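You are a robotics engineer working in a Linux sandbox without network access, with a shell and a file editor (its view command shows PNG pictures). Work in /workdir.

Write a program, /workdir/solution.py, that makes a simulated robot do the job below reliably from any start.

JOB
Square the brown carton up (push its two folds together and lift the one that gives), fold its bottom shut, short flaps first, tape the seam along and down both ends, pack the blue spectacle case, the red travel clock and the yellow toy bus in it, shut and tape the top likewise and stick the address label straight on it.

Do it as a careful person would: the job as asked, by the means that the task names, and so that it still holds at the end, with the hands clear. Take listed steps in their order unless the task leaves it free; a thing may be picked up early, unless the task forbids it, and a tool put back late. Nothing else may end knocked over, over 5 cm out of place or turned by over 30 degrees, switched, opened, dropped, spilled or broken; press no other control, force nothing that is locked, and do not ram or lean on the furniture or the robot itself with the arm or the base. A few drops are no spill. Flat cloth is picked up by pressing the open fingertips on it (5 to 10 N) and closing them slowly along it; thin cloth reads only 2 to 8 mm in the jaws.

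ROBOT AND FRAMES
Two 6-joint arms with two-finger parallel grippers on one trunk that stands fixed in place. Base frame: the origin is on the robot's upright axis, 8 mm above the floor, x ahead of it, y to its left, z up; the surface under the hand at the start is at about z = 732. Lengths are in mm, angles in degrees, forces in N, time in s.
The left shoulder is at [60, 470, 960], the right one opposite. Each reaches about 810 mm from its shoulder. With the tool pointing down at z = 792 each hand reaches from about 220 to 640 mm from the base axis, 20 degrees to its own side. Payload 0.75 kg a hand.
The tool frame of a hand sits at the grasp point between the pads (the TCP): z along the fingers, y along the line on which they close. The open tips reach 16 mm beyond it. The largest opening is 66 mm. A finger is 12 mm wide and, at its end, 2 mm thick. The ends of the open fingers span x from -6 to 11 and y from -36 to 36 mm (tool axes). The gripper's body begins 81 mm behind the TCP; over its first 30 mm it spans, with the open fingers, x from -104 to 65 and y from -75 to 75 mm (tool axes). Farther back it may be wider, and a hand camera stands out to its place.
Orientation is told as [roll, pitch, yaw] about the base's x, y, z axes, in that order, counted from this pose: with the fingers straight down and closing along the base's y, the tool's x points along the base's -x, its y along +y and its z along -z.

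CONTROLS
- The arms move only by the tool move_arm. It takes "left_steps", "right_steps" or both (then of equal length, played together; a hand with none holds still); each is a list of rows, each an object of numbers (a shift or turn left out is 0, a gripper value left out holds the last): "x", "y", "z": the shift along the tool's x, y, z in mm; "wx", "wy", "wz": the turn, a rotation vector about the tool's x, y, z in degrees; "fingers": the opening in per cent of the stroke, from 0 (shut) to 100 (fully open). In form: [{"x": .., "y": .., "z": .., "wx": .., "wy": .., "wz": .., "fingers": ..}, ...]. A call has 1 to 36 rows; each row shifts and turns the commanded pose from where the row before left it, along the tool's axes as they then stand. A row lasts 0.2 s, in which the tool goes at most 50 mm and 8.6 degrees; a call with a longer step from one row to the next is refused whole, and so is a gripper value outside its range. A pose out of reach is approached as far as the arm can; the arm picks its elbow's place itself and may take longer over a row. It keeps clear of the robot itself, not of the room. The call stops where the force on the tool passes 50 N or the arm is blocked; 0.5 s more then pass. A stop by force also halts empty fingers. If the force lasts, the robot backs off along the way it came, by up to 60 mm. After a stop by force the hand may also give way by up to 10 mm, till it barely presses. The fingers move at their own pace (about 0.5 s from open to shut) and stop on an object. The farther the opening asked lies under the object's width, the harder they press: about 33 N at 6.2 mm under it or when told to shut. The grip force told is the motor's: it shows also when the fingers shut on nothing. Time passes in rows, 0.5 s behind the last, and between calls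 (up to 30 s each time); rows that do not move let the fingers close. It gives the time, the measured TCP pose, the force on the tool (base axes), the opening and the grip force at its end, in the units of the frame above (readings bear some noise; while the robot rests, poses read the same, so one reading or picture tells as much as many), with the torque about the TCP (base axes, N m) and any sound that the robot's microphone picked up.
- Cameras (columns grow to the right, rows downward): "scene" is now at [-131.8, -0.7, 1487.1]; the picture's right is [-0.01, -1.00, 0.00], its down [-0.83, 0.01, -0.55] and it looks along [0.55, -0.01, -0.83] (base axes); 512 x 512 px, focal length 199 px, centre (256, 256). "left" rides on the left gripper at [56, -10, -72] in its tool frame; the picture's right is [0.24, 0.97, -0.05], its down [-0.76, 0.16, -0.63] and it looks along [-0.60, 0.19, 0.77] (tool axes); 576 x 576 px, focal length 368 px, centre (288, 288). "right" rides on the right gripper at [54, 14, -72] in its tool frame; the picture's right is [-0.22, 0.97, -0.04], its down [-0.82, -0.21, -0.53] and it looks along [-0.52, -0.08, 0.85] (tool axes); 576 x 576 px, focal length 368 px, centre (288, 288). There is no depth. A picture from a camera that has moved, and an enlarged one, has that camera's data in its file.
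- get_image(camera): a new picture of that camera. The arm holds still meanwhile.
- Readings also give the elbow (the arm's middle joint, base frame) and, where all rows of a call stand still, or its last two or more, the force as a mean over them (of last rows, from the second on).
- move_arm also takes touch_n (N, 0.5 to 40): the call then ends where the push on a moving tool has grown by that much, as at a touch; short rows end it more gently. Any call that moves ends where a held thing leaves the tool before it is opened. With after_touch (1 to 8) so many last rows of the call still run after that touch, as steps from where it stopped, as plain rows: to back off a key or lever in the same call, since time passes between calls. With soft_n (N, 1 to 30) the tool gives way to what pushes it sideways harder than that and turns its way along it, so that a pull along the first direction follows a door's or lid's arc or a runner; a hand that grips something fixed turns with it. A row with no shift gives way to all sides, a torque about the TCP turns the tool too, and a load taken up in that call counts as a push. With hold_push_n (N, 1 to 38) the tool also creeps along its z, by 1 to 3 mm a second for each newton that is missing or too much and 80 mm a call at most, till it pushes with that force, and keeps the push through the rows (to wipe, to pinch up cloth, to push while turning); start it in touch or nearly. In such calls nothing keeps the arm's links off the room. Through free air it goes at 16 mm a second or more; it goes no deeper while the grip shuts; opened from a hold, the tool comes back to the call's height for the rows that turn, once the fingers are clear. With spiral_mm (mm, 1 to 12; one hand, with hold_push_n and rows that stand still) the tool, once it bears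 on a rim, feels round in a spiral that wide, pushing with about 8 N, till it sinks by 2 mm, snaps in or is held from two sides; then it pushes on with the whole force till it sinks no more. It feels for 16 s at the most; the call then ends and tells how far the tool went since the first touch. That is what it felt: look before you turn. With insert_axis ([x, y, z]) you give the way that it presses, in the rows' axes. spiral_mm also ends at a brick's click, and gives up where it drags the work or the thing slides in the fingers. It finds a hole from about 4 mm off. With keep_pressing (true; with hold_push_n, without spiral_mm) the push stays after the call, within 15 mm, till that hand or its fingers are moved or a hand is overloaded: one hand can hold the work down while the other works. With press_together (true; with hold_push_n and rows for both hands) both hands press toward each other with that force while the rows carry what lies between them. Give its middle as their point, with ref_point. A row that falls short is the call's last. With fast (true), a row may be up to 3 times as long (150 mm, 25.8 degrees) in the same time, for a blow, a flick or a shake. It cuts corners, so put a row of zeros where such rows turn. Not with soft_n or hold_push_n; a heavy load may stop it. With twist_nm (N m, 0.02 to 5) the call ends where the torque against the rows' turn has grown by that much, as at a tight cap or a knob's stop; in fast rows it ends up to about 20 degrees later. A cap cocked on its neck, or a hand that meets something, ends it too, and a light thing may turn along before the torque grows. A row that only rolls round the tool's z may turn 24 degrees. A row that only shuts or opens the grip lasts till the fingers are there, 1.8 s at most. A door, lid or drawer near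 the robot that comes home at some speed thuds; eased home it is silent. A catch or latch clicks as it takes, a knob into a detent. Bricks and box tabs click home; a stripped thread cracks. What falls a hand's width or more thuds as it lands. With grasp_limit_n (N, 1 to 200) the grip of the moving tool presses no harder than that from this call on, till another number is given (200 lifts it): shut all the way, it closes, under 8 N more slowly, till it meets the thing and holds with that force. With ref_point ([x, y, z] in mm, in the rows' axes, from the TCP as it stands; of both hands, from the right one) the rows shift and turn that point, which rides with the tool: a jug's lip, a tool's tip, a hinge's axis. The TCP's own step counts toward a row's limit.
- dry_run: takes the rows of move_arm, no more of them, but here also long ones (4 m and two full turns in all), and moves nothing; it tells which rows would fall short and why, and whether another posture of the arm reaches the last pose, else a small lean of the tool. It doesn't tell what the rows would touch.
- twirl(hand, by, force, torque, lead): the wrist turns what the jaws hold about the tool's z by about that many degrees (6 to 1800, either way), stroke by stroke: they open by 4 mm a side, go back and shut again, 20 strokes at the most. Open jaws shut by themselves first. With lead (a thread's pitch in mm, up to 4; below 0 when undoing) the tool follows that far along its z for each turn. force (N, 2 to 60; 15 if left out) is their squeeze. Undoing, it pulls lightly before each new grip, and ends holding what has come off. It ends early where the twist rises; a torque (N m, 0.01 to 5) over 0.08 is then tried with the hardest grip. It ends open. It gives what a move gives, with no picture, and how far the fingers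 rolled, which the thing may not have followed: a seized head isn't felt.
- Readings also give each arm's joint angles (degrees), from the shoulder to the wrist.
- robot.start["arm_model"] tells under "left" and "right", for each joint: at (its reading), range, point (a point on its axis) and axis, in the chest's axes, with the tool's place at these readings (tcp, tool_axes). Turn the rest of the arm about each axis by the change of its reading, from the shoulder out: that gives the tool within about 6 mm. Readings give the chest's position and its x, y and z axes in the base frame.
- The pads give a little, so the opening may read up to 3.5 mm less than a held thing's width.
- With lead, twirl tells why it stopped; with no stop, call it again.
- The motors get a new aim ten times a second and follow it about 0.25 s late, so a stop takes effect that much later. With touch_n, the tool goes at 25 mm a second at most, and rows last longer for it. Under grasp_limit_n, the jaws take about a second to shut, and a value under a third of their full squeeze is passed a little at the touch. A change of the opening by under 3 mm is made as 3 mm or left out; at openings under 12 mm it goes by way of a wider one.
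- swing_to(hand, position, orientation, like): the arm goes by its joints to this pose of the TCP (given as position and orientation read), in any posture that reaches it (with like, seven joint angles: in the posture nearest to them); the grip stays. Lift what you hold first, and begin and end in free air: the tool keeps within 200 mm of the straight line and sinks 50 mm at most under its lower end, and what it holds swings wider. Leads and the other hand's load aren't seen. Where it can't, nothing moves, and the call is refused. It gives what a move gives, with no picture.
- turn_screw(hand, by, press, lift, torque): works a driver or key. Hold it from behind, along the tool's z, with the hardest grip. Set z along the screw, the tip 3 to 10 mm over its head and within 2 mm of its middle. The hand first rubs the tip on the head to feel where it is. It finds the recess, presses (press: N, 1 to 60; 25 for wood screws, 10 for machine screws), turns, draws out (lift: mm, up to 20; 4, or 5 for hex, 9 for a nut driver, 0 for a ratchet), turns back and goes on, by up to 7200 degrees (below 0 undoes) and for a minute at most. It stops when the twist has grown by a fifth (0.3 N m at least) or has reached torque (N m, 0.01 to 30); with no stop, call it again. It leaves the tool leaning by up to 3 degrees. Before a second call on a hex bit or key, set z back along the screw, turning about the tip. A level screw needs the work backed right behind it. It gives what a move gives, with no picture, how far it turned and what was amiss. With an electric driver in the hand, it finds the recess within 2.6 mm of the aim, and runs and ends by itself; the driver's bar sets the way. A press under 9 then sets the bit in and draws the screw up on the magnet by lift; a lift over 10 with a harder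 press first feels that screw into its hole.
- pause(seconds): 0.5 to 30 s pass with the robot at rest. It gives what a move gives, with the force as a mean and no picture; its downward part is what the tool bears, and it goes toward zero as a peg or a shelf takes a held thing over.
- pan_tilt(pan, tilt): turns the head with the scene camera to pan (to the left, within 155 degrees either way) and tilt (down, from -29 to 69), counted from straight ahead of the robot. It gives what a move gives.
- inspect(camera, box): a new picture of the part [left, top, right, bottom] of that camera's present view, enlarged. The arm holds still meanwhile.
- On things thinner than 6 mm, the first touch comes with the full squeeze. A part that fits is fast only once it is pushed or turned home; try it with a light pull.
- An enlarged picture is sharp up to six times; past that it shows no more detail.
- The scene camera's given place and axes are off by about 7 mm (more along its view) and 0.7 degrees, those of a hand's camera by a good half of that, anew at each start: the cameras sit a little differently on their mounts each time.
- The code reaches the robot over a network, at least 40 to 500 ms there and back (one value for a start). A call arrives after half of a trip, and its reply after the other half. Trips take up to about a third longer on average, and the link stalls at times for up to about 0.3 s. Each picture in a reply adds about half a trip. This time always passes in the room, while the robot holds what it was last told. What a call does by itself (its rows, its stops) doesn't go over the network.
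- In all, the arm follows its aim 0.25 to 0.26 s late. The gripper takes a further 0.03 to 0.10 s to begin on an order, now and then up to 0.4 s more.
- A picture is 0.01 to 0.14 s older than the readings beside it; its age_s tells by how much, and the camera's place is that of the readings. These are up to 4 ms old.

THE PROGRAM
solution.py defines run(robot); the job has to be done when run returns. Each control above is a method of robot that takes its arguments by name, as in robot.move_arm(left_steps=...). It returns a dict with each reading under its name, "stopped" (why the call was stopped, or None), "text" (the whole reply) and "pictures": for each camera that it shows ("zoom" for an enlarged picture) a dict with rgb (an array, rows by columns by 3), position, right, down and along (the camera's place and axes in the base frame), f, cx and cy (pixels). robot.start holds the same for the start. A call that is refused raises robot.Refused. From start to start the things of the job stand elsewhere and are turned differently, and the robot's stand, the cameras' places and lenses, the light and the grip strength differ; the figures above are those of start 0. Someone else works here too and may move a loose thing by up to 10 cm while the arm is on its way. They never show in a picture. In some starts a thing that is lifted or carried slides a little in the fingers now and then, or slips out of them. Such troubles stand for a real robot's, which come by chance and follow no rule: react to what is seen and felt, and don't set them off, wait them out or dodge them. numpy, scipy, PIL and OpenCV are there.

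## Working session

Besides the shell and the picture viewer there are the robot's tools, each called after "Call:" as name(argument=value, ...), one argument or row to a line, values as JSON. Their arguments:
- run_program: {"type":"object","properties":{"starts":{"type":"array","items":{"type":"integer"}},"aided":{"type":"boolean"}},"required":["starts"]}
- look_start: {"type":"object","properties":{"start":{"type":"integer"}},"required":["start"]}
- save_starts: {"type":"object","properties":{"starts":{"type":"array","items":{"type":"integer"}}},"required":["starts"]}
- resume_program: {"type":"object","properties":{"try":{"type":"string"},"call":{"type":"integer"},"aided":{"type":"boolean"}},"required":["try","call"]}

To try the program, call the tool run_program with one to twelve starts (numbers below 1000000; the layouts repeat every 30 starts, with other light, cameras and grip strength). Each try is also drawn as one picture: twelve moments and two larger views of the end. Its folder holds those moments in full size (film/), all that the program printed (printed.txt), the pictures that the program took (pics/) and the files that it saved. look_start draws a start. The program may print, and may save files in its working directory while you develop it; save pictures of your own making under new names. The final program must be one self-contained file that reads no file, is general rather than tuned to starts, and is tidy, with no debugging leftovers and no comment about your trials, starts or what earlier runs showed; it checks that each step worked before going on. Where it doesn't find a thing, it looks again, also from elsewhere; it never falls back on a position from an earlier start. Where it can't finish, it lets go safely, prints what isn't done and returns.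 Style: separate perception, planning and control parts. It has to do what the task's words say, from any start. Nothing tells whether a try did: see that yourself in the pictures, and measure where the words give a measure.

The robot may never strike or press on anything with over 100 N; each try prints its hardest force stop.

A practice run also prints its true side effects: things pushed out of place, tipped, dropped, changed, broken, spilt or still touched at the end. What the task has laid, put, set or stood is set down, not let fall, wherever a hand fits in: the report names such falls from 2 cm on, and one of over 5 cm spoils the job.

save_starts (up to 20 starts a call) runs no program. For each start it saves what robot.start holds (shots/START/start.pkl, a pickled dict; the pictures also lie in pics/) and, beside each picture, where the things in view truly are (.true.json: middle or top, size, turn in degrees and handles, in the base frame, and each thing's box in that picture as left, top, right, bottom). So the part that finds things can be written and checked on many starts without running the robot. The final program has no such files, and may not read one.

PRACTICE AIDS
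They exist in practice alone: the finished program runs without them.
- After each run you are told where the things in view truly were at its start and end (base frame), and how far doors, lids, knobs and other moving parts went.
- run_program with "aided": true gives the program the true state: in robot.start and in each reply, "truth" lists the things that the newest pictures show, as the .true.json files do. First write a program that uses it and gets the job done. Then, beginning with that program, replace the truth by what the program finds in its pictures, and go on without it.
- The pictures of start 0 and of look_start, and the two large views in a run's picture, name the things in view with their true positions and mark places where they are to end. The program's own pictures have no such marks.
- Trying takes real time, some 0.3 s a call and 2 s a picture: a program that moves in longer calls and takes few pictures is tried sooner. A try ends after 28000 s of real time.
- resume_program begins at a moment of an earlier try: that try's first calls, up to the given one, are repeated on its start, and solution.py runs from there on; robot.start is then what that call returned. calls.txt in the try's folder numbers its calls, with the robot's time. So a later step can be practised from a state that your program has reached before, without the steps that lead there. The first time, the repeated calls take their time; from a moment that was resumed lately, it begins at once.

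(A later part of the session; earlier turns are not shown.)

```bash
cd /workdir && cat > tmp/e.py <<'EOF'
import sys; sys.path.insert(0,'/workdir/dev')
from sub import *
sub('i_',"+ 0.5 * max(goal.p[0] - frame.p[0], 0)","+ max(goal.p[0] - frame.p[0], 0)")
sub('i_',"spots = [(half, y, 0, 180) for y in offsets]","spots = [(half, y, 0, push) for y in offsets for push in (165, 180)]")
sub('i_',"(LENGTH + WIDTH) / 2, either_way(90, 30)","(LENGTH + WIDTH) / 2, either_way(102, 34)")
sub('i_',"nudges[:3]","nudges[:6]")
EOF
python3 tmp/e.py; cd dev; export OMP_NUM_THREADS=1; time (timeout 200 python3 slide.py 1 8 & timeout 200 python3 slide.py 2 8 > ../tmp/o2; wait; cat ../tmp/o2)
cat > s315b.py <<'EOF'
from cp import *
job=load_job('148_start315',83); sc=job.scene; start=amid(sc.carton)
for s in (sc,sc.imagined(without=GUN)):
    for h in (180,165): print([(y,float(round(plan_shove(s,'right',[start@upright(175,y,0,h)]*2,0.).slack,2))) for y in (-34,0,34,68,102)])
EOF
python3 s315b.py
```

```text
nnnC. nnC. nnCC. nnnC. S! nnnCCC. nnnCC. nnC. 
nnnCCCC. nnC. nnnC. nnCC. nnnC. nnC. S! nnnC. 
[(-34, 0.0), (0, 0.0), (34, 0.0), (68, 0.25), (102, 0.01)]
[(-34, 0.0), (0, 0.0), (34, 0.0), (68, 0.22), (102, 0.51)]
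[(-34, 0.0), (0, 0.2), (34, 1.57), (68, 0.84), (102, 2.62)]
[(-34, 0.0), (0, 0.0), (34, 0.9), (68, 0.84), (102, 1.41)]
real	0m59.219s
user	1m54.934s
sys	0m0.140s
```

```bash
cd /workdir && cat > tmp/e.py <<'EOF'
import sys; sys.path.insert(0,'/workdir/dev')
from sub import *
sub('i_','''    best = best_of(stages, worth) or best_of(nudges[:6], lambda stage: plan_slide(scene, *stage).slack)
    return best and plan_slide(scene, *best.option)
''','''    best = best_of(stages, worth) or best_of(nudges[:6], lambda stage: 0.1 * plan_slide(scene, *stage).slack)
    return best and best._replace(option=plan_slide(scene, *best.option).option)
''')
sub('p_','''    def slide_flat_carton(self, place):
        carton, (moved, ways) = self.scene.carton, plan_sliding(self.scene, place).needed
''','''    def slide_flat_carton(self, place):
        carton, plan = self.scene.carton, plan_sliding(self.scene, place)
        if self.gun_hinders(plan, lambda scene: plan_sliding(scene, place)):
            return self.lay_gun_aside(carton)
        moved, ways = plan.needed
''')
sub('p_','''            if plan.slack < 0.4 and not self.gun_is_out:
                better = plan_flat_place(self.scene.imagined(without=GUN))
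                if better.slack > 1.5 * plan.slack:
                    self.lay_gun_aside(better.option[0].base.at((LENGTH + WIDTH) * EX))
                    continue
''','''            if better := self.gun_hinders(plan, plan_flat_place):
                self.lay_gun_aside(better.option[0])
                continue
''')
sub('o_','''    @persistent
    def lay_gun_aside(self, spot):
        """Have the gun lie well away from a spot, till it is needed."""
        def slack(gun):
            return Blocks(gun.boxes()).gaps(spot[None]).min() / 50 - 2.8
''','''    def gun_hinders(self, plan, planner):
        """For a poor plan, the much better one that there would be with the gun out of the way, if any."""
        better = plan.slack < 0.4 and not self.gun_is_out and planner(self.scene.imagined(without=GUN))
        return better and better.slack > 1.5 * plan.slack and better

    @persistent
    def lay_gun_aside(self, carton):
        """Have the gun lie well away from the flat carton's right fold, till it is needed."""
        def slack(gun):
            return Blocks(gun.boxes()).gaps(carton.base.at([(LENGTH + WIDTH) * EX])).min() / 50 - 2.8
''')
EOF
python3 tmp/e.py; cd dev; python3 - <<'EOF'
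s=open('slide.py').read()
s=s.replace("        if not sl:","""        if job.gun_hinders(sl,lambda x: plan_sliding(x,place)):
            g=plan_gun_rest(sc,carrying_grasps(sc,sc.things[GUN]),GUN,lambda gun:Blocks(gun.boxes()).gaps(sc.carton.base.at([(LENGTH + WIDTH) * EX])).min() / 50 - 2.8)
            s+=f'G{sl.slack:.1f}/{g.slack:.1f}'; job.gun_is_out=True
            if g: sc.things[GUN]=g.option[1]
            continue
        if not sl:""")
open('slide.py','w').write(s)
EOF
export OMP_NUM_THREADS=1; time (timeout 200 python3 slide.py 1 8 & timeout 200 python3 slide.py 2 8 > ../tmp/o2; wait; cat ../tmp/o2)
```

```text
nnnC. nnC. nnCC. nnnC. G0.0/1.6nnC. nnnCCC. nnnCC. nnC. 
nnnCCCC. nnC. nnnC. nnCC. nnnC. nnC. G0.0/1.6nnnC. nnnC. 
real	1m9.502s
user	2m14.802s
sys	0m0.126s
```

```bash
cd /workdir && cat > tmp/q.py <<'EOF'
import glob,re,numpy as np
rows=[]
for f in glob.glob('runs/1[234]*/log.txt'):
    prev=''
    for l in open(f):
        m=re.match(r'  carton q=(-?[\d.]+) len=(\d+) (.*)',l)
        if m: rows.append((float(m[1]),int(m[2]),f.split('/')[1],prev.split()[0],m[3][:80]))
        prev=l
ok=[r for r in rows if 'NONE' not in r[4] and '[90, 90, 90, 90]' not in r[4]]
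flat=[r for r in ok if 'corner 2.0' in r[4]]
print(len(ok),np.percentile([r[0] for r in ok],(0,1,5,25,50)),len(flat),np.percentile([r[0] for r in flat],(0,1,5,25,50)))
seen=set()
for r in sorted(ok):
    if r[2] not in seen and len(seen)<8: seen.add(r[2]); print(r)
print([r[:4] for r in rows if 'NONE' in r[4] and r[2]>'128'][:40])
EOF
python3 tmp/q.py
```

```text
2170 [0.17 0.21 0.25 0.29 0.31] 484 [0.2    0.2183 0.25   0.29   0.32  ]
(0.17, 2567, '140_start197', '#257', '[386, -138, 754] yaw 141.0 corner 95.6 [5, 4, 21, 40]')
(0.17, 2716, '140_start201', '#489', '[291, -177, 801] yaw -50.1 corner 91.8 [47, 90, 47, 90]')
(0.19, 2566, '140_start194', '#235', '[396, -91, 735] yaw 137.0 corner 91.0 [4, 0, -1, 1]')
(0.19, 2617, '132_start98', '#236', '[398, -112, 735] yaw 131.5 corner 92.0 [-15, 0, -2, 2]')
(0.2, 1137, '136_start176', '#85', '[264, -129, 732] yaw -81.8 corner 2.0 [0, 0, 0, 0]')
(0.2, 1139, '134_start146', '#84', '[265, -128, 734] yaw -81.8 corner 2.0 [0, 0, 0, 0]')
(0.2, 2602, '125_start37', '#295', '[396, -90, 742] yaw 138.3 corner 91.2 [16, 0, -1, -4]')
(0.2, 2691, '140_start199', '#259', '[394, -94, 749] yaw 137.3 corner 91.9 [-24, 1, -2, -16]')
[(0.35, 1559, '136_start151', '#147'), (0.35, 1707, '136_start151', '#149'), (0.34, 1628, '136_start151', '#154'), (0.37, 1785, '136_start151', '#159')]
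```

```bash
cd /workdir; ls src; wc -l src/*.py; grep -n "0\.17" src/*.py
```

```text
a_geom.py
b_robot.py
c_picture.py
d_match.py
e_things.py
f_carton.py
g_scene.py
h_plan.py
i_plan_steps.py
j_plan_flaps.py
k_plan_pack.py
l_plan_gun.py
m_control.py
n_hands.py
o_gun.py
p_job.py
q_job.py
r_job.py
y_main.py
z_dev.py
   160 src/a_geom.py
   180 src/b_robot.py
   172 src/c_picture.py
   180 src/d_match.py
   186 src/e_things.py
   150 src/f_carton.py
   227 src/g_scene.py
   139 src/h_plan.py
   337 src/i_plan_steps.py
   406 src/j_plan_flaps.py
   129 src/k_plan_pack.py
   127 src/l_plan_gun.py
   173 src/m_control.py
   300 src/n_hands.py
   159 src/o_gun.py
   157 src/p_job.py
   237 src/q_job.py
   209 src/r_job.py
    44 src/y_main.py
   105 src/z_dev.py
  3777 total
src/g_scene.py:103:        return None if edges.quality(self.carton.lines(edges.picture))[0] > 0.17 else 'carton'
src/g_scene.py:180:        return possible and quality > (0.05 if known else 0.17) and length > 450
```

```bash
cd /workdir; cat src/g_scene.py
```

```text
# ======================================================================================
# Perception: the whole scene
# ======================================================================================

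ITEMS = (CASE, BUS, CLOCK)
# The parts of the tape's way: their x and their z in the carton's rim frame.
SEAM, LEFT_END, RIGHT_END = (steps(96, 6), [BOARD]), ([-END], range(-50, -8)), ([END], range(-46, -10))


def tape_contrast(picture, carton, xs, zs):
    """How much warmer or redder a part of the tape's way is than the board to either side, at each of its points."""
    pixels = picture.project(carton.rim.at(grid(xs, zs, (-42, -12, 0, 12, 42))[:, (0, 2, 1)]))
    colours = Colours(picture, carton.middle)
    across = np.array([sample(tint, pixels).reshape(-1, 5) for tint in (colours.warmth, 2 * colours.redness)])
    return (across[..., 1:4].max(2) - across[..., ::4].max(2)).max(0)


def shows_tape(picture, carton, part):
    contrast = tape_contrast(picture, carton, *part)
    log('tape', f0(100 * np.percentile(contrast, (0, 50, 100))))
    return np.median(contrast) > 0.15 and contrast.min() > 0.07


class Scene:
    """Where everything was last seen. `view(point, reach)` takes a picture."""

    def __init__(self, calibration, view):
        self.calibration, self.view = calibration, view
        self.things, self.carton = {}, None
        self.taken, self.gun_droops = set(), False

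    @property
    def table(self):
        return self.calibration.table

    @property
    def feeder(self):
        return Box(self.things[LABEL].pose, vec(-36, -60, 0), vec(86, 60, FEEDER_HEIGHT))

    @property
    def overhang(self):
        """The label's free end, and the room that it may droop into."""
        return Box(self.things[LABEL].pose, vec(-58, -38, 48), vec(0, 38, FEEDER_HEIGHT))

    def solids(self, kind):
        """Of the table, only its front edge."""
        if kind is TABLE:
            return [self.things[TABLE].pose.at(grid(TABLE.low[:1], steps(TABLE.high[1], 50), (0, -40)))]
        return self.things[kind].solids() + ([self.feeder.corners()] if kind is LABEL else [])

    def edge_distance(self, points):
        """How far inside the table's edges each point lies."""
        return (TABLE.high - np.abs(self.things[TABLE].pose.local(points)))[..., :2].min(-1)

    def places(self, middle, reach, step):
        places = area(vec(*middle[:2], self.table), reach, reach, step)
        return places[self.edge_distance(places) > 10]

    def fixtures(self):
        """Boxes round all that has to stay where it is, but for the gun."""
        leaflet = self.things[LEAFLET].pose
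        board = Box(leaflet @ Pose(np.zeros(3), rot_y(30)), vec(-3, -213, -80), vec(150, 213, 304))
        return [board, self.feeder, self.overhang, ROBOT_PLATE, *ARM_BASES]

    def boxes(self, but=()):
        loose = self.lying(kind for kind in (GUN, *ITEMS) if kind not in but)
        return self.fixtures() + [box for thing in loose for box in thing.boxes()]

    def imagined(self, carton=None, without=None):
        """The scene with the carton elsewhere, or without an item."""
        scene = copy.copy(self)
        scene.carton, scene.taken = carton or self.carton, self.taken | {without}
        return scene

    def lying(self, kinds):
        """Those of some things that are known to lie on the table."""
        return [self.things[kind] for kind in kinds if kind in self.things and kind not in self.taken]

    def top(self, lowered=0.0):
        return Box(upright(0, 0, self.table - lowered, 0), vec(-2e3, -2e3, -500), vec(2e3, 2e3, 0))

    def survey(self):
        """Find what is on the table; gives the name of the first thing that is missing, but for the items."""
        def find(finder, kind, places):
            thing = self._masked(finder, kind).find(kind, places)
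            self.things.update({kind: thing} if thing else {})
            return thing

        self.things, self.carton, ahead = {}, None, vec(480, -170, self.table)
        whole = Finder(self.view(ahead, 860), ahead)
        whole.edges.ignore(grown(whole.picture.hidden, 8))
        for kind, offset, reach in ((LEAFLET, (160, -130, 0), (200, 380)), (TABLE, (80, -10, 0), (170, 320))):
            if not find(whole, kind, area(ahead + offset, *reach, 8)):
                return kind.name
        left, right = (Finder(self.view(point, reach), point) for point, reach in
                       zip(self.things[TABLE].pose.at([(-130, 330, 0), (-130, -200, 0)]), (400, 460)))
        for finder, kind in ((left, LABEL), (left, CASE), (left, CLOCK), (left, BUS), (right, GUN)):
            if not find(finder, kind, self.places(finder.near, 440, 6)) and kind not in ITEMS:
                return kind.name
        edges = self._masked(right, Carton).edges
        edges.ignore_grain()
        self.carton = match_carton(edges, Carton.flat(upright(*right.near + (-30, 250, 0), -90)), 280, 60, 0, 0)
        return None if edges.quality(self.carton.lines(edges.picture))[0] > 0.17 else 'carton'

    def _masked(self, finder, sought):
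        """A finder that is blind to the things that could be taken for the one sought."""
        others = set(self.things) - self.taken - {sought, sought not in ITEMS and TABLE, sought is GUN and LEAFLET}
        finder.ignore([solid for other in others for solid in self.solids(other)])
        finder.ignore(self.carton.solids() if self.carton else [])
        return finder

    def is_gone(self, kind):
        """Whether a thing's outline is missing where the hand leaves it in view."""
        thing = self.things[kind]
        finder = self._masked(Finder(self.view(thing.middle, 130 + 0.4 * thing.size[0]), thing.middle), kind)
        quality, length = finder.edges.quality(thing.lines(finder.picture))
        log('there', round(quality, 2), round(length))
        return length > 40 and quality < 0.18

    def find_in(self, picture, kind, near, reach):
        """Find a thing in a picture, within some mm of a point."""
        finder, places = self._masked(Finder(picture, near), kind), self.places(near, reach, 5)
        found = [finder.find(each, places) for each in (FLAT_GUNS + GUNS_ON_EDGE if kind is GUN else [kind])]
        log('fits', [each and round(each.score, 2) for each in found])
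        thing = max(filter(None, found), key=lambda each: each.score + 0.04 * (each.kind is GUN_ON_ROLL), default=None)
        if thing:
            old, alike = self.things.get(kind, thing), {CLOCK: 90, CASE: 180, BUS: 180}.get(kind, 360)
            yaw = old.pose.yaw + wrap(thing.pose.yaw - old.pose.yaw, alike)
            self.things[kind] = thing = thing._replace(pose=upright(*thing.pose.p, yaw))
        log('found', kind.name, thing and (f0(thing.middle), round(thing.pose.yaw), round(thing.score, 2)))
        return thing

    def suppose_under(self, kind, point):
        """Take a thing to have fallen from a point."""
        if kind in self.things:
            thing = self.things[kind]
            self.things[kind] = thing._replace(pose=thing.pose.shifted((point - thing.middle) * (1, 1, 0)))

    def look_for(self, kind):
        """Find a thing again: near where it was, else farther off and then in a closer picture."""
        def look(reach):
            old = self.things[kind]
            return self.find_in(self.view(old.middle, reach + 0.4 * old.size[0]), kind, old.middle, reach)

        was, found = self.things[kind], look(130)
        if found and norm(found.middle - was.middle) < 90:
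            return found
        found = (look(320) or found) and (look(60) or kind not in ITEMS and self.things[kind])
        self.things[kind] = found or was
        return found

    def look_at_gun(self, guess):
        """The pose of the gun in the hand, where it can turn about the jaws and slide between them."""
        def build(v):
            turned = guess @ Pose(GUN_GRIP + v[:3], from_rotvec(v[3:])) @ upright(*-GUN_GRIP, 0)
            return Thing(GUN.face, turned, np.ones(3), 0)

        def judge(v, level):
            return finder.score(build(v), level) - ((v / (90, 20, 60, 20, 400, 60)) ** 2).sum()

        middle = guess.at((200, 0, 30))
        finder = Finder(self.view(middle, 230), middle)
        starts = [(judge(v, 0), *v) for v in grid(steps(10, 10), [0], steps(6, 6), [0], steps(48, 3), steps(6, 6))]
        values, score = max((climb(judge, start, (4, 3, 4, 3, 3, 2)) for start in distinct(starts, 3, 8)),
                            key=lambda fit: fit[1])
        log('gun', f1(values), round(score, 2))
        return build(values).pose if score > 0.6 else None

    def _paper(self, picture, near):
        """The mask of what shows of the leaflet, whose drawings of cartons are not to be taken for the real one."""
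        scale, leaflet = picture.scale(near), picture.cover(self.things[LEAFLET].solids())
        return grown(grown(leaflet & (Colours(picture, near).pale > 0.7), 40 * scale), -46 * scale)

    def _is_carton(self, edges, carton, guess):
        """A shut carton shows few edges. They will do if it is just where it is expected, or if its tape shows."""
        quality, length = edges.quality(carton.lines(edges.picture))
        expected = np.all(np.less(carton.base.gap(guess.base), (12, 6)))
        possible = min(Blocks(self.fixtures()).gaps(carton.outline()).min(), self.edge_distance(carton.middle)) > -20
        known = carton.shut and (expected or np.median(tape_contrast(edges.picture, carton, *SEAM)) > 0.2)
        return possible and quality > (0.05 if known else 0.17) and length > 450

    def look_at_carton(self, guess, shear=10, bend=0, shapes=()):
        """Find the carton near a guess, else farther from it; of several possible shapes, the one that fits best."""
        for reach, turn in ((119, 32), (252, 64)):
            picture = self.view(guess.middle, 160 + reach)
            edges = Edges(picture, guess.middle)
            edges.ignore(self._paper(picture, guess.middle))
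            edges.ignore_grain()
            fits = sorted((match_carton(edges, shape, reach, turn, shear, 0) for shape in shapes),
                          key=lambda fit: -edges.total(fit.lines(picture).counted_once(picture), 1))
            for fit in fits[:2] or [guess]:
                carton = match_carton(edges, fit, reach, turn, shear, 0 if fit.shut else bend)
                if self._is_carton(edges, carton, guess):
                    self.carton = carton
                    return carton
        return None

    def seam_is_taped(self):
        """Whether there is tape along the seam and down the left end."""
        picture = self.view(self.carton.middle, 180)
        return all(shows_tape(picture, self.carton, part) for part in (SEAM, LEFT_END))

    def is_packed(self, kind):
        """Whether an item was last over the open carton, and its colour shows inside."""
        carton = self.carton
        if carton.box.distance(self.things[kind].middle) > 30:
            return False
        picture = self.view(carton.middle, 180)
        colours = Colours(picture, carton.middle)
        inside = picture.project(carton.base.at(grid(steps(100, 3), steps(66, 3), (50,))))
        patch = grid(steps(50, 10), [0], (-30, -20, -10))
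        walls = picture.project(np.vstack([carton.hinge(k).at(patch) for k in range(4)]))
        board = np.percentile(sample(colours.yellowness, walls), 80)
        shown = {CASE: sample(colours.blue, inside) > 0.3, CLOCK: sample(colours.red, inside) > 0.9,
                 BUS: sample(colours.yellowness, inside) > board + 0.27}
        log('packed', [int(v.sum()) for v in shown.values()])
        return shown[kind].sum() > 35

    def look_at_label(self, guess):
        """The label's pose on the carton's top, or None. It is told by the part that no fingers hold up."""
        flat_part = Kind(LABEL.name, [grid((-15, LABEL_LENGTH / 2), (-LABEL_WIDTH / 2, LABEL_WIDTH / 2), (0,))],
                         {'pale': grid((-5, 20, 50), (-32, 32), (0,))}, guess.yaw + steps(40, 8), 0.7)
        label = Finder(self.view(guess.p, 180), guess.p).find(flat_part, area(guess.at((21, 0, 0)), 45, 45, 5))
        log('label', label and (f1(guess.local(label.pose.p)), round(label.pose.yaw - guess.yaw, 1), round(label.score, 2)))
        return label and label.pose
```

```bash
cd /workdir; cat src/n_hands.py src/p_job.py src/y_main.py
```

```text
def persistent(step):
    """Make a step begin anew after a mishap, a few times over."""
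    @functools.wraps(step)
    def attempts(worker, *arguments):
        for tries_left in range(11, -1, -1):
            try:
                return step(worker, *arguments)
            except Mishap as mishap:
                if not tries_left:
                    raise Trouble(str(mishap)) from None
                print(f'Once more, since {mishap}.')
                worker.back_off()
    return attempts


class Worker:
    """The skills that the steps of the job share: going about safely, and looking again."""

    HEAD = (-15, 53)

    def __init__(self, robot):
        self.rig = Rig(robot)
        self.arms = self.rig.arms
        self.scene = Scene(self.rig.calibration, self.rig.view)
        self.held, self.stood_back = {}, False

    def gap_to_other(self, side, pose, width):
        arm = self.arms[side]
        room = Room(side, self.arms[OTHER[side]].boxes(), arm.width if width is None else width, arm.load)
        return room.gaps(arm.inverse(pose)).min()

    def travel(self, side, pose, width=None):
        """Take a hand through free air to a pose."""
        arm, scene = self.arms[side], self.scene
        if self.gap_to_other(side, pose, width) < 5 and not self.arms[OTHER[side]].push.any():
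            self.park(OTHER[side])
        for _ in range(3):
            boxes = scene.boxes() + [scene.top()] + self.arms[OTHER[side]].boxes()
            boxes += [] if Carton in scene.taken else [scene.carton.box]
            path = Room(side, boxes, max(arm.width, width or 0), arm.load).route(arm.q, pose)
            arrived = self.rig.move(**{side: [Goal(step, width) for step in path]})
            self.check_hold(side)
            if arrived and (not arm.sure or norm(arm.shortfall) > 5):
                self.rig.swing(side, pose)
            if arrived and arm.sure:
                return
        raise Trouble(f'the {side} hand does not get to its place')

    def travel_both(self, goals):
        for side in sorted(goals, key=lambda side: -self.gap_to_other(side, *goals[side][:2])):
            self.travel(side, *goals[side][:2])

    def shift(self, shifts, width=None, **options):
        """Move hands straight by so much from where they are meant to be."""
        return self.rig.move(**options, **{side: Goal(self.arms[side].aim.shifted(shift), width)
                                           for side, shift in shifts.items()})

    def set_down(self, side, pose, slide):
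        """Lower a load till the table takes it over; it may have slid in the jaws by up to so many mm."""
        arm = self.arms[side]
        shortfall, force = np.clip(arm.shortfall[2], -3, 0), arm.force[2]
        for height in np.arange(slide, -5, -5):
            moved = self.rig.move(step=6, **{side: pose.shifted(height * UP)})
            if not moved or shortfall - arm.shortfall[2] > (3 if arm.force[2] > force + 3 else 7):
                break

    def withdraw(self, side, height):
        self.rig.move(step=15, **{side: raised(side, self.arms[side].aim, height)})

    def back_off(self):
        """Raise the hands that are at the carton."""
        box = self.scene.carton.box
        for side, arm in reversed(self.arms.items()):
            lowest = arm.pose.at(arm.load.contact)
            if box.distance(lowest) < 25:
                self.rig.move(step=10, **{side: Goal()})
                self.withdraw(side, box.corners()[:, 2].max() + 40 - lowest[2])

    def park(self, *sides):
        for side in sides:
            if self.arms[side].pose.gap(PARKED[side])[0] > 20:
                self.travel(side, PARKED[side])

    def from_elsewhere(self, look, free_hands=()):
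        """Repeat a look till it finds something: with the hands out of the way, then with the head turned."""
        found = look()
        self.stood_back = not found
        if not found:
            self.park(*free_hands)
            found = look()
        if not found:
            for pan in (14, -14):
                self.rig.turn_head(self.HEAD[0] + pan, self.HEAD[1])
                found = found or look()
            self.rig.turn_head(*self.HEAD)
        return found

    def peek_for(self, side, kind):
        """Look for a thing with a hand's camera: where it was, and along the robot's own front."""
        scene = self.scene
        spots = [thing.middle for thing in scene.lying([kind])]
        for spot in spots + [vec(210, SIDES[side] * y, scene.table) for y in (350, 150, -50)]:
            plan = plan_peek(scene, side, spot)
            if plan:
                self.travel(side, plan.option[0], WIDEST)
                if scene.find_in(self.rig.hand_view(side), kind, spot, 160):
                    return scene.things[kind]
        raise Trouble(f'the {kind.name} is nowhere to be seen')

    def find(self, kind):
        side = 'right' if kind is GUN else 'left'
        self.park(side)
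        thing = self.from_elsewhere(lambda: self.scene.look_for(kind), SIDES)
        return thing or self.peek_for(side, kind)

    def find_carton(self, guess, free_hands=SIDES, **latitude):
        self.scene.carton = guess
        carton = self.from_elsewhere(lambda: self.scene.look_at_carton(guess, **latitude), free_hands)
        if not carton:
            raise Trouble('the carton is not to be seen in the shape that it should have')
        return carton

    def check_unmoved(self, seen, planned):
        """Make sure that the last look left both a thing and the hands where they were expected."""
        moved, turned = seen.gap(planned)
        if moved > 10 or turned > 8 or self.stood_back:
            raise Mishap('a thing is not where it was')

    def survey(self):
        if not self.from_elsewhere(lambda: self.scene.survey() is None):
            raise Trouble(f'the {self.scene.survey() or "table"} is nowhere to be seen')
        for kind in ITEMS:
            if kind not in self.scene.things:
                self.peek_for('left', kind)

    def drag(self, side, way):
        """Slide something over the table under the shut fingers. Their push is kept even, or they would wedge."""
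        def advance(share):
            nonlocal push, rise
            moved = self.rig.move(**{side: Goal(way[1].toward(way[-2], share).shifted(rise * UP), None, push)})
            excess = arm.force[2] - DRAG_PUSH
            push = np.clip(push + vec(*0.25 * (arm.shortfall - offset)[:2], 0.3 * excess), -12, 12)
            rise = np.clip(rise + 0.1 * excess, -12, 12)
            return moved

        self.travel(side, way[0], 0)
        self.rig.move(step=8, **{side: way[1]})
        arm, push, rise = self.arms[side], -4 * UP, 0.0
        offset = arm.shortfall
        for _ in range(10):
            if not advance(0) or abs(arm.force[2] - DRAG_PUSH) < 3.5:
                break
        count = int(way[1].gap(way[-2])[0] / 10) + 2
        for share in np.minimum(np.arange(1, count + 3) / count, 1):
            if not advance(share):
                break
        self.rig.move(step=10, **{side: [arm.pose.shifted(3 * UP), arm.pose.shifted(28 * UP)]})

    def grasp(self, side, what, load, width):
        """Shut the jaws on a thing of about some width."""
        self.rig.grip(**{side: 0})
        self.held[side] = what, width
        self.scene.taken.add(what)
        self.check_hold(side)
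        self.arms[side].load = load

    def check_hold(self, side):
        if side in self.held:
            arm, (what, width) = self.arms[side], self.held[side]
            if not 0.7 * width - 1.5 < arm.width < max(1.15 * width + 2, 10):
                self.scene.suppose_under(what, arm.pose.at(arm.load.centre))
                self.release(side, WIDEST)
                raise Mishap(f'the {side} hand has missed or lost what it was to hold')

    def release(self, side, width):
        self.arms[side].load = NO_LOAD
        self.scene.taken.discard(self.held.pop(side)[0])
        self.rig.move(rest=1, **{side: Goal()})
        self.rig.grip(**{side: width})

    def straddle(self, side, kind, pose, width):
        """Bring the open fingers down on either side of a thing. They feel their way, lest they tip and wedge it."""
        def sinks_to(goal):
            return self.rig.move(step=8, touch_n=15, **{side: goal}) and self.arms[side].shortfall[2] > -6

        self.travel(side, from_above(pose)[0], width)
        if self.scene.is_gone(kind):
            raise Mishap(f'the {kind.name} is not where it was')
        for aside in (0, 5, -5):
            beside = pose.shifted(aside * pose.R[:, 1])
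            if aside:
                self.rig.move(step=8, **{side: [self.arms[side].pose.shifted(10 * UP), from_above(beside)[0]]})
            if sinks_to(beside.shifted(11 * UP)) and sinks_to(beside):
                return
        self.withdraw(side, 80)
        raise Mishap(f'a finger came down on the {kind.name}')

    def pick_up(self, thing, grasp):
        """Take an item in the left hand."""
        self.scene.things[thing.kind] = thing
        pose = thing.pose @ grasp
        self.straddle('left', thing.kind, pose, WIDEST)
        self.grasp('left', thing.kind, Load.held_by(pose, [thing.box], ITEM_WEIGHT), thing.size[1])
        self.shift({'left': 50 * UP}, step=12)
        self.check_hold('left')

    def put_down(self, thing, place, grasp):
        self.travel('left', (place @ grasp).shifted(30 * UP))
        self.set_down('left', place @ grasp, 9)
        self.release('left', WIDEST)
        self.scene.things[thing.kind] = thing._replace(pose=place)
        self.withdraw('left', 60)
        self.find(thing.kind)

    def pull_nearer(self, thing):
        """Slide an item to where it can be picked up, or put aside another one that hinders this."""
        scene, plan = self.scene, plan_pull(self.scene, thing)
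        if plan:
            moved, way = plan.option
            self.drag('left', way)
            scene.things[thing.kind] = moved
            return
        for other in scene.lying(ITEMS):
            if plan_pull(scene.imagined(without=other.kind), thing) and plan_aside(scene, other):
                return self.put_aside(other.kind)
        raise Trouble(f'the {thing.kind.name} is out of reach')

    @persistent
    def put_aside(self, kind, site=None):
        """Bring an item to a free place on the left, within easy reach also once the carton is at a site."""
        thing = self.find(kind)
        plan = site and plan_aside(self.scene, thing, while_packing(self.scene, site)) or plan_aside(self.scene, thing)
        if not plan:
            self.pull_nearer(thing)
            raise Mishap(f'the {kind.name} had to be pulled nearer')
        grasp, place = plan.option
        self.pick_up(thing, grasp)
        self.put_down(thing, place, grasp)

    def clear_site(self, options, slacks):
        """Choose among some places for the carton, and put aside the items that are in the way there."""
        for _ in range(5):
            place, in_the_way = choose_place(self.scene, options, slacks).needed
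            in_the_way += hemmed_in(self.scene, place)
            log('site', f0([*place.base.p[:2], place.base.yaw]), *[k.name.split()[1] for k in in_the_way])
            if not in_the_way:
                return place
            self.put_aside(in_the_way[0], place)
        return best_of(options, least(functools.partial(slacks, boxes=self.scene.boxes()))).needed

    def show_fingers(self):
        """Show the fingertips to the head's camera in several postures."""
        seen = dict.fromkeys(SIDES, 0)
        for pair in SHOWN:
            poses = {side: tip_pose(place[:3], tool_axes(*place[3:])) for side, place in zip(SIDES, pair)}
            poses = {side: pose for side, pose in poses.items()
                     if Room(side, self.scene.boxes()).gaps(self.arms[side].inverse(pose)).min() > 25}
            if len(poses) < 2 or min(seen.values()) >= 5:
                continue
            self.travel_both({side: Goal(pose, WIDEST) for side, pose in poses.items()})
            left, right = (arm.tip for arm in self.arms.values())
            picture = self.rig.raw_view((left + right) / 2, norm(left - right) / 2 + 100)
            for side, arm in self.arms.items():
                seen[side] += self.rig.calibration.see_fingers(picture, side, arm.q_read, arm.width)
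        if min(seen.values()) < 2:
            raise Trouble('the fingertips are not to be seen')
        self.rig.calibration.solve()

    def touch_table(self, side, near):
        arm, plan = self.arms[side], plan_touch(self.scene, side, near)
        if not plan:
            return
        pose, first = plan.option[0], 8 if self.rig.calibration.touches else 28
        self.travel(side, pose.shifted(75 * UP), 0)
        if self.rig.move(step=5, touch_n=15, **{side: pose.shifted(first * UP)}):
            for height in range(first - 4, -60, -4):
                before = arm.tip[2]
                if not self.rig.move(**{side: pose.shifted(height * UP)}):
                    break
                if arm.force[2] > 20 or (before - arm.tip[2] < 1.5 and arm.shortfall[2] < -3.5):
                    self.rig.calibration.touch(side, arm.q_read)
                    break
        self.rig.move(**{side: pose.shifted(75 * UP)})

    def get_ready(self):
        """Find the things, and bring camera, arms and table into one frame."""
        for side in SIDES:
            self.rig.swing(side, PARKED[side])
        self.rig.turn_head(*self.HEAD)
        self.survey()
        self.show_fingers()
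        for side, places in (('right', ((380, -40), (330, -480))), ('left', ((330, 260), (340, 0)))):
            for near in places:
                self.touch_table(side, near)
            self.park(side)
        if not self.rig.calibration.touches:
            raise Trouble('the table is not to be felt')
        self.survey()


class Squaring(GunHandling):
    """Opening the flat carton into a square tube."""

    undercut = 2.5      # how far under the right fold's crease the fingertips' edges take it

    def find_lying_carton(self):
        """Find the carton, however far it is open."""
        carton = self.find_carton(self.scene.carton, shear=90)
        return self.find_carton(carton._replace(corner=FLAT), shear=0) if FLAT < carton.corner < 7 else carton

    def feel_table(self, poses):
        """Lower fingertips till they bear on the table; gives by how much it is higher than in some poses."""
        heights = dict.fromkeys(poses, 2.0)
        for _ in range(7):
            self.rig.move(step=5, **{side: Goal(pose.shifted(heights[side] * UP), None, -4 * UP)
                                     for side, pose in poses.items()})
            free = [side for side in poses if self.arms[side].force[2] < 7 and self.arms[side].shortfall[2] > -1]
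            if not free:
                break
            heights.update({side: heights[side] - 1.5 for side in free})
        rises = {side: self.arms[side].pose.p[2] - pose.p[2] for side, pose in poses.items()}
        if max(rises.values()) > 5:
            raise Mishap('a finger came down on the carton')
        return rises

    def skim(self, ways, table, across):
        """Lead fingertips along just above the table, where they would wedge, making up for their sideways lag."""
        rises, leads = dict.fromkeys(ways, 1.5), dict.fromkeys(ways, 0.0)
        for index in range(len(ways['right']) - 1):
            count = int(max(way[index].pose.gap(way[index + 1].pose)[0] for way in ways.values()) / 10) + 1
            for share in np.arange(1, count + 1) / count:
                goals = {side: way[index].toward(way[index + 1], share) for side, way in ways.items()}
                shifts = {side: (table[side] + rises[side]) * UP + leads[side] * across for side in ways}
                self.rig.move(step=5, **{side: goal._replace(pose=goal.pose.shifted(shifts[side]))
                                         for side, goal in goals.items()})
                for side, goal in goals.items():
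                    arm = self.arms[side]
                    lag = goal.pose.at(TIP) + (table[side] + 1) * UP - arm.tip
                    rises[side] = max(rises[side] + min(lag[2], 0) + (arm.force[2] > 6), -2)
                    leads[side] = np.clip(leads[side] + 0.7 * lag @ across, -12, 12) * goal.push.any()

    def slide_flat_carton(self, place):
        carton, plan = self.scene.carton, plan_sliding(self.scene, place)
        if self.gun_hinders(plan, lambda scene: plan_sliding(scene, place)):
            return self.lay_gun_aside(carton)
        moved, ways = plan.needed
        self.travel_both({side: way[0] for side, way in ways.items()})
        self.check_unmoved(self.find_carton(carton, shear=0).base, carton.base)
        table = self.feel_table({side: way[1].pose for side, way in ways.items()})
        log('felt', f1(list(table.values())))
        self.skim({side: way[1:-2] + way[-3:-1] for side, way in ways.items()}, table, moved.base.R[:, 1])
        self.rig.move(step=10, **{side: way[-1] for side, way in ways.items()})
        self.scene.carton = moved

    def make_room(self):
        """Bring the flat carton to where both hands can open it, with what is in the way put aside."""
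        for _ in range(14):
            carton = self.find_lying_carton()
            plan = plan_flat_place(self.scene)
            if better := self.gun_hinders(plan, plan_flat_place):
                self.lay_gun_aside(better.option[0])
                continue
            place, in_the_way = plan.needed
            log('room', round(plan.slack, 2), f0([*(amid(place).p - amid(carton).p)[:2], place.base.yaw - carton.base.yaw]), *[k.name.split()[1] for k in in_the_way])
            if in_the_way:
                self.put_aside(in_the_way[0])
            elif place is not carton:
                self.slide_flat_carton(place)
            else:
                return carton
        return self.find_lying_carton()

    def press_folds(self, grips, carton, corners, force, down=0.0, step=10):
        """Lead the folds through some shapes of the carton while pushing them together.

        Till the carton is half open, the left fingertips also bear on the table."""
        goals = {side: [] for side in grips}
        for corner in corners:
            shape = carton._replace(corner=max(corner, carton.corner))
            push = force * shape.tube.R @ unit(LENGTH * EX + WIDTH * shape.across)
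            pushes = {'left': push * (1, 1, 0) - 8 * UP * (corner < HALF_OPEN), 'right': -push - down * UP}
            for side, grip in grips.items():
                goals[side].append(Goal(grip.pose(shape), None, pushes[side]))
        if not self.rig.move(step=step, rest=1, **goals):
            raise Mishap('the hands were stopped at the folds')

    def take_folds(self, grips, carton):
        """Feel for the table beside both folds, and slide the carton up against the left fingertips."""
        poses = {side: grip.pose(carton, 6, -6) for side, grip in grips.items()}
        self.rig.move(step=6, rest=1, **{side: [pose, Goal(pose, None, -4 * UP)] for side, pose in poses.items()})
        edges = {side: grip.edge(self.arms[side].pose) for side, grip in grips.items()}
        rises = {side: max(edges[side][2] - grip.edge(poses[side])[2], -3) for side, grip in grips.items()}
        if max(rises.values()) > 5:
            raise Mishap('a finger came down on the carton')
        left = grips['left']._replace(rise=rises['left'])
        right = grips['right']._replace(rise=rises['right'] - self.undercut if carton.corner < 7 else 0)
        slid = carton._replace(base=carton.base @ upright(carton.base.local(edges['left'])[0], 0, 0, 0))
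        height = right.pose(slid).p[2]
        for _ in range(3):
            self.rig.move(step=3, right=[right.pose(carton, 6), right.pose(slid, -2)])
            error = self.arms['right'].pose.p[2] - height
            log('height', round(error, 1))
            if abs(error) < 1:
                break
            right = right._replace(rise=right.rise - error)
        grips = {'left': left, 'right': right}
        self.press_folds(grips, slid, [FLAT], 8, step=4)
        return grips, slid

    def open_folds(self, grips, carton):
        """Push the folds together and lift the right one, harder and harder till it gives."""
        opened = carton._replace(corner=max(carton.corner, 42))
        for force in (13, 17, 21):
            self.press_folds(grips, carton, [13], force, step=6)
            self.press_folds(grips, carton, [opened.corner], 9)
            span = norm(np.subtract(*(grip.edge(self.arms[side].pose) for side, grip in grips.items())))
            excess = span - norm(LENGTH * EX + WIDTH * opened.across)
            log('span', force, round(excess, 1))
            if abs(excess) < 14:
                return
            if excess < 0:
                break
        else:
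            self.press_folds(grips, carton, [FLAT], 5)
        self.undercut = np.clip(self.undercut - 1.3 * np.sign(excess), 0, 5)
        ways = {side: self.arms[side].pose.shifted(-SIDES[side] * 6 * carton.base.R[:, 0]) for side in SIDES}
        self.rig.move(step=10, **{side: [pose.shifted(3 * UP), pose.shifted(60 * UP)] for side, pose in ways.items()})
        raise Mishap('the folds do not give' if excess > 0 else 'a fold has slipped off the fingertips')

    def overbend(self, grips, carton):
        """Carry the right fold on, far past square, since the creases spring back."""
        right = {'right': grips['right']}
        backed = {'left': BACKSTOP, **right}
        self.press_folds({'left': BACKSTOP._replace(lean=grips['left'].lean), **right}, carton, [HALF_OPEN], 7)
        carton = plan_bending_place(self.scene, carton, grips['right'], self.scene.boxes()).option or carton
        self.scene.carton = carton._replace(corner=80.0)
        self.press_folds(backed, carton, (HALF_OPEN, 75, PAST_SQUARE), 7, down=2)
        self.press_folds(backed, carton, [PAST_SQUARE], 5, down=14)
        self.rig.move(left=[BACKSTOP.pose(carton, *away) for away in ((5, 20), (20, 100), (110, 140))])
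        self.press_folds(right, carton, (105, 120, OVERBENT), 4, down=12)
        self.rig.move(step=10, right=[grips['right'].pose(carton._replace(corner=corner), 0, up)
                                      for corner, up in ((125, 0), (110, 0), (95, 3), (85, 10), (85, 70))])

    @persistent
    def square_up(self):
        planned = self.make_room()
        grips = plan_opening(planned, self.scene.boxes()).needed
        self.travel_both({side: Goal(grip.pose(planned, 12, 35), FOLD_WIDTHS[side]) for side, grip in grips.items()})
        carton = self.find_carton(planned, shear=0)
        self.check_unmoved(carton.base, planned.base)
        grips, carton = self.take_folds(grips, carton)
        self.open_folds(grips, carton)
        self.overbend(grips, carton)
        if self.find_lying_carton().corner < 70:
            raise Mishap('the carton does not stay square')


class Job(Labelling):
    """The steps of the job in their order."""

    STEPS = [('get_ready', 'finding the things'),
             ('square_up', 'squaring the carton up'),
             ('stand_up', 'standing it up'),
             ('shut_bottom', 'folding its bottom shut'),
             ('tape_bottom', 'taping the bottom'),
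             ('turn_over', 'turning it over'),
             ('spread_flaps', 'spreading its top flaps'),
             ('pack', 'packing the spectacle case, the toy bus and the travel clock'),
             ('shut_top', 'folding the top shut'),
             ('tape_top', 'taping the top'),
             ('stick_label', 'sticking the address label on')]

    shut_top = shut_bottom = Folding.fold_shut
    tape_top = tape_bottom = Taping.tape_seam

    def lower_loads(self):
        for side in list(self.held):
            arm = self.arms[side]
            self.rig.move(step=5, touch_n=8, **{side: arm.aim.shifted((self.scene.table - arm.tip[2]) * UP)})
            self.release(side, min(arm.width + 12, WIDEST))
            self.withdraw(side, 80)

    def let_go(self):
        """Put down what the hands hold and take them clear, as far as that can be done."""
        parking = [functools.partial(self.park, side) for side in SIDES]
        for action in [self.back_off, self.put_gun_down, self.lower_loads, self.back_off, *parking]:
            with contextlib.suppress(Trouble, self.rig.robot.Refused):
                action()


def run(robot):
    job = Job(robot)
    for done, (step, _) in enumerate(Job.STEPS):
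        try:
            getattr(job, step)()
        except (Trouble, robot.Refused) as trouble:
            if done:
                job.let_go()
            print(f'Stopped, since {trouble}. Not done: ' + '; '.join(text for _, text in Job.STEPS[done:]) + '.')
            return
    print('The parcel is packed, taped and labelled.')
```

```bash
cd /workdir; cat dev/sub.py; cat > tmp/e.py <<'EOF'
import sys; sys.path.insert(0,'/workdir/dev')
from sub import *
sub('g_', "edges.quality(self.carton.lines(edges.picture))[0] > 0.17 else 'carton'", "edges.quality(self.carton.lines(edges.picture))[0] > 0.11 else 'carton'")
sub('g_', "def _is_carton(self, edges, carton, guess):", "def _is_carton(self, edges, carton, guess, enough):")
sub('g_', "quality > (0.05 if known else 0.17) and length > 450", "quality > (0.05 if known else enough) and length > 450")
sub('g_', "for reach, turn in ((119, 32), (252, 64)):", "for reach, turn, enough in ((119, 32, 0.17), (252, 64, 0.11)):")
sub('g_', "if self._is_carton(edges, carton, guess):", "if self._is_carton(edges, carton, guess, enough):")
EOF
python3 tmp/e.py; python3 build.py final; python3 dev/lint.py; awk 'length>120' solution.py | head; wc -l solution.py; grep -n "log(" solution.py | head
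```

```text
def sub(f,a,b,n=1):
    import glob
    f=glob.glob('/workdir/src/'+f+'*')[0]; s=open(f).read(); assert s.count(a)>=1 and (n==0 or s.count(a)==n),(f,s.count(a),a); open(f,'w').write(s.replace(a,b))
def between(f,a,b,new):
    import glob
    f=glob.glob('/workdir/src/'+f+'*')[0]; s=open(f).read(); i=s.index(a); j=s.index(b,i+1) if b else len(s); open(f,'w').write(s[:i]+new+s[j:])
unused var eye in seen_from 719
[438, 573, 674]
3659 solution.py
438:    level = np.log(bright + 12)
573:        level = np.log(cv2.GaussianBlur(picture.rgb.astype(np.float32), (0, 0), 0.9) + 30)
674:        level = np.log(cv2.GaussianBlur(picture.rgb.astype(np.float32), (0, 0), 1.0) + 12)
```

```bash
cd /workdir; sed -n 1,60p dev/sim.py; cat build.py
```

```text
"""kinematic dry run on the true layouts: sim.py STEPS STARTS [-v]"""
import sys,time,traceback,types; sys.path.insert(0,'/workdir/dev')
import lib
from lib import *
DB=pickle.load(open('/workdir/dev/db.pkl','rb')); V='-v' in sys.argv
SAID=[]
lib.log=print if V else (lambda *a:SAID.append(' '.join(map(str,a))) if a[0] in os.environ.get('SAY','').split() else None); lib.truth_line=lambda T:''; lib.print=lib.log
Kinematics.lead=lambda s,*a:np.zeros(6)
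class Fake:
    class Refused(Exception): pass
    def __init__(s,st):
        s.start=pickle.load(open(f'/workdir/shots/{st}/start.pkl','rb')); s.fresh={}; s.rows=0; s.notes=[]; s.z=DB[st]['z']
        s.q={h:six(s.start[h+'_joint angles']) for h in SIDES}; s.p={h:Kinematics(h).forward(s.q[h]) for h in SIDES}; s.w=dict.fromkeys(SIDES,66.); s.start=s.rep()
    def rep(s):
        r=dict(s.start); r['pictures']=dict.fromkeys(('zoom','scene'),s.start['pictures']['scene']); r['stopped']=None; r['text']='heard: rip\nheard: snap'
        for h in SIDES:
            p=Kinematics(h).forward(s.q[h]); p=p.shifted(UP*max(0,s.z-p.at(TIP)[2]))
            r[h+'_position']=list(p.p); r[h+'_orientation']=list(Rotation.from_matrix(p.R@TOOL_DOWN).as_euler('xyz',degrees=True)); r[h+'_joint angles']=np.insert(s.q[h],2,0); r[h+'_gripper_width']=s.w[h]
        return r
    def where(s): return '>'.join(f.name for f in traceback.extract_stack() if '_all' in f.filename and f.name not in ('move','attempts'))
    def put(s,h,p,near,jump):
        K=Kinematics(h); q=K.inverse(p,near); s.p[h]=p
        if K.margin(q)<-3: s.notes.append(f'REACH {h} {s.where()}'); lib.log('reach',f0(q))
        elif jump and np.abs(q-s.q[h]).max()>35: s.notes.append(f'JUMP {h} {s.where()}')
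        s.q[h]=q
    def swing_to(s,hand,position,orientation,like): s.put(hand,Pose(vec(*position),R_from_rpy(orientation)),six(like),False); return s.rep()
    def move_arm(s,**k):
        n=max(len(k.get(h+'_steps',[])) for h in SIDES); s.rows+=n+4
        for i in range(n):
            hs=[h for h in SIDES if h+'_steps' in k]
            for h in hs:
                r=k[h+'_steps'][i]; s.put(h,s.p[h]@Pose(vec(*[r.get(a,0) for a in 'xyz']),from_rotvec([r.get('w'+a,0) for a in 'xyz'])),s.q[h],True)
                if 'fingers' in r: s.w[h]=r['fingers']*.66
            if s.job.scene.things and i%2==(n-1)%2:
                for h in hs:
                    o=Kinematics(OTHER[h]); qo=s.q[OTHER[h]]; g=Room(h,s.job.scene.fixtures()+hand_boxes(o.forward(qo))[:4]+o.links(qo),s.w[h]).gaps(s.q[h])
                    if g.min()<2 and not (g.argmin()==2 and 'take_label' in s.where()): s.notes.append(f"HIT {h} {'leaflet feeder label plate baseL baseR rail motor bracket camera upper fore'.split()[g.argmin()]} {s.where()}")
        return s.rep()
    def inspect(s,**k): return {'pictures':s.rep()['pictures']}
    get_image=inspect
    def __getattr__(s,n): return lambda **k:s.rep()
lib._move=Rig.move
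for a in sys.argv[3:]:
    if a.endswith('.py'): exec(open(a).read(),vars(lib))
def make(st):
    job=Job(Fake(st)); job.rig.robot.job=job; d=DB[st]; sc=job.scene; z=d['z']
    def survey():
        for n,v in d.items():
            if n.isupper(): k=getattr(lib,n); sc.things[k]=Thing(k,upright(v[0],v[1],z,v[2]),vec(v[3],v[3],v[4]),0)
        sc.carton=Carton.flat(upright(*d['carton'][:2],z,d['carton'][2]))
    def look(guess,**k): sc.carton=guess; return guess
    sc.survey=survey; sc.look_for=lambda k,*a,**kw:sc.things[k]; sc.look_at_carton=look
    c=job.rig.calibration; c.table=z; c.see_fingers=lambda *a:True; c.solve=lambda:None
    job.rig.turn_head(0,0); survey()
    exec(open('/workdir/dev/stubs.py').read(),{**vars(lib),'job':job,'sc':sc,'lib':lib})
    return job
def one(st):
    SAID.clear(); job=make(st); t=time.time(); names=sys.argv[1].split(','); out=''
    if ':' in names[0]:
        N=[n for n,_ in Job.STEPS]; lo,hi=names[0].split(':'); names=N[N.index(lo) if lo else 0:N.index(hi)+1 if hi else None]
"""build.py final | build.py step,step,... [RUN CHECKPOINT] [extra.py]"""
import sys,glob,zlib,base64,re
a=sys.argv[1:]; extra=''.join(open(x).read() for x in a if x.endswith('.py')); a=[x for x in a if not x.endswith('.py')]
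s=''.join(open(f).read() for f in sorted(glob.glob('/workdir/src/[a-y]_*.py')))
if a[0]!='final':
    st=[]
    for g,cp in zip(a[1::2],a[2::2]):
        for d in sorted(glob.glob(f'/workdir/runs/{g}')):
            st.append(base64.b64encode(zlib.compress(open(f'{d}/cp_{cp}.pkl','rb').read())).decode())
            print(d,re.findall(f'== {cp} done (#\\d+)',open(d+'/log.txt').read()))
    s+=open('/workdir/src/z_dev.py').read()+extra+f'\nSTATE={st!r}\n'
    if ':' in a[0]:
        lo,hi=a[0].split(':'); s+=f'_N=[n for n,_ in Job.STEPS]\nDEV_STEPS=_N[_N.index({lo!r}) if {lo!r} else 0:_N.index({hi!r})+1 if {hi!r} else None]\n'
    else: s+=f'DEV_STEPS={a[0].split(",")!r}\n'
if a[0]=='final': s=re.sub(r'(?m)^ +log\(.*\n','',s)
open('/workdir/solution.py','w').write(s.rstrip()+'\n'); compile(s,'solution.py','exec')
```

```bash
cd /workdir/dev; export OMP_NUM_THREADS=1; time timeout 300 python3 sim.py :stand_up 15,24 2>&1 | tail -20
```

```text
15 16s sim350 [350, -90, -39]   
24 10s sim290 [410, -130, -44]   
real	0m16.956s
user	0m26.218s
sys	0m0.120s
```

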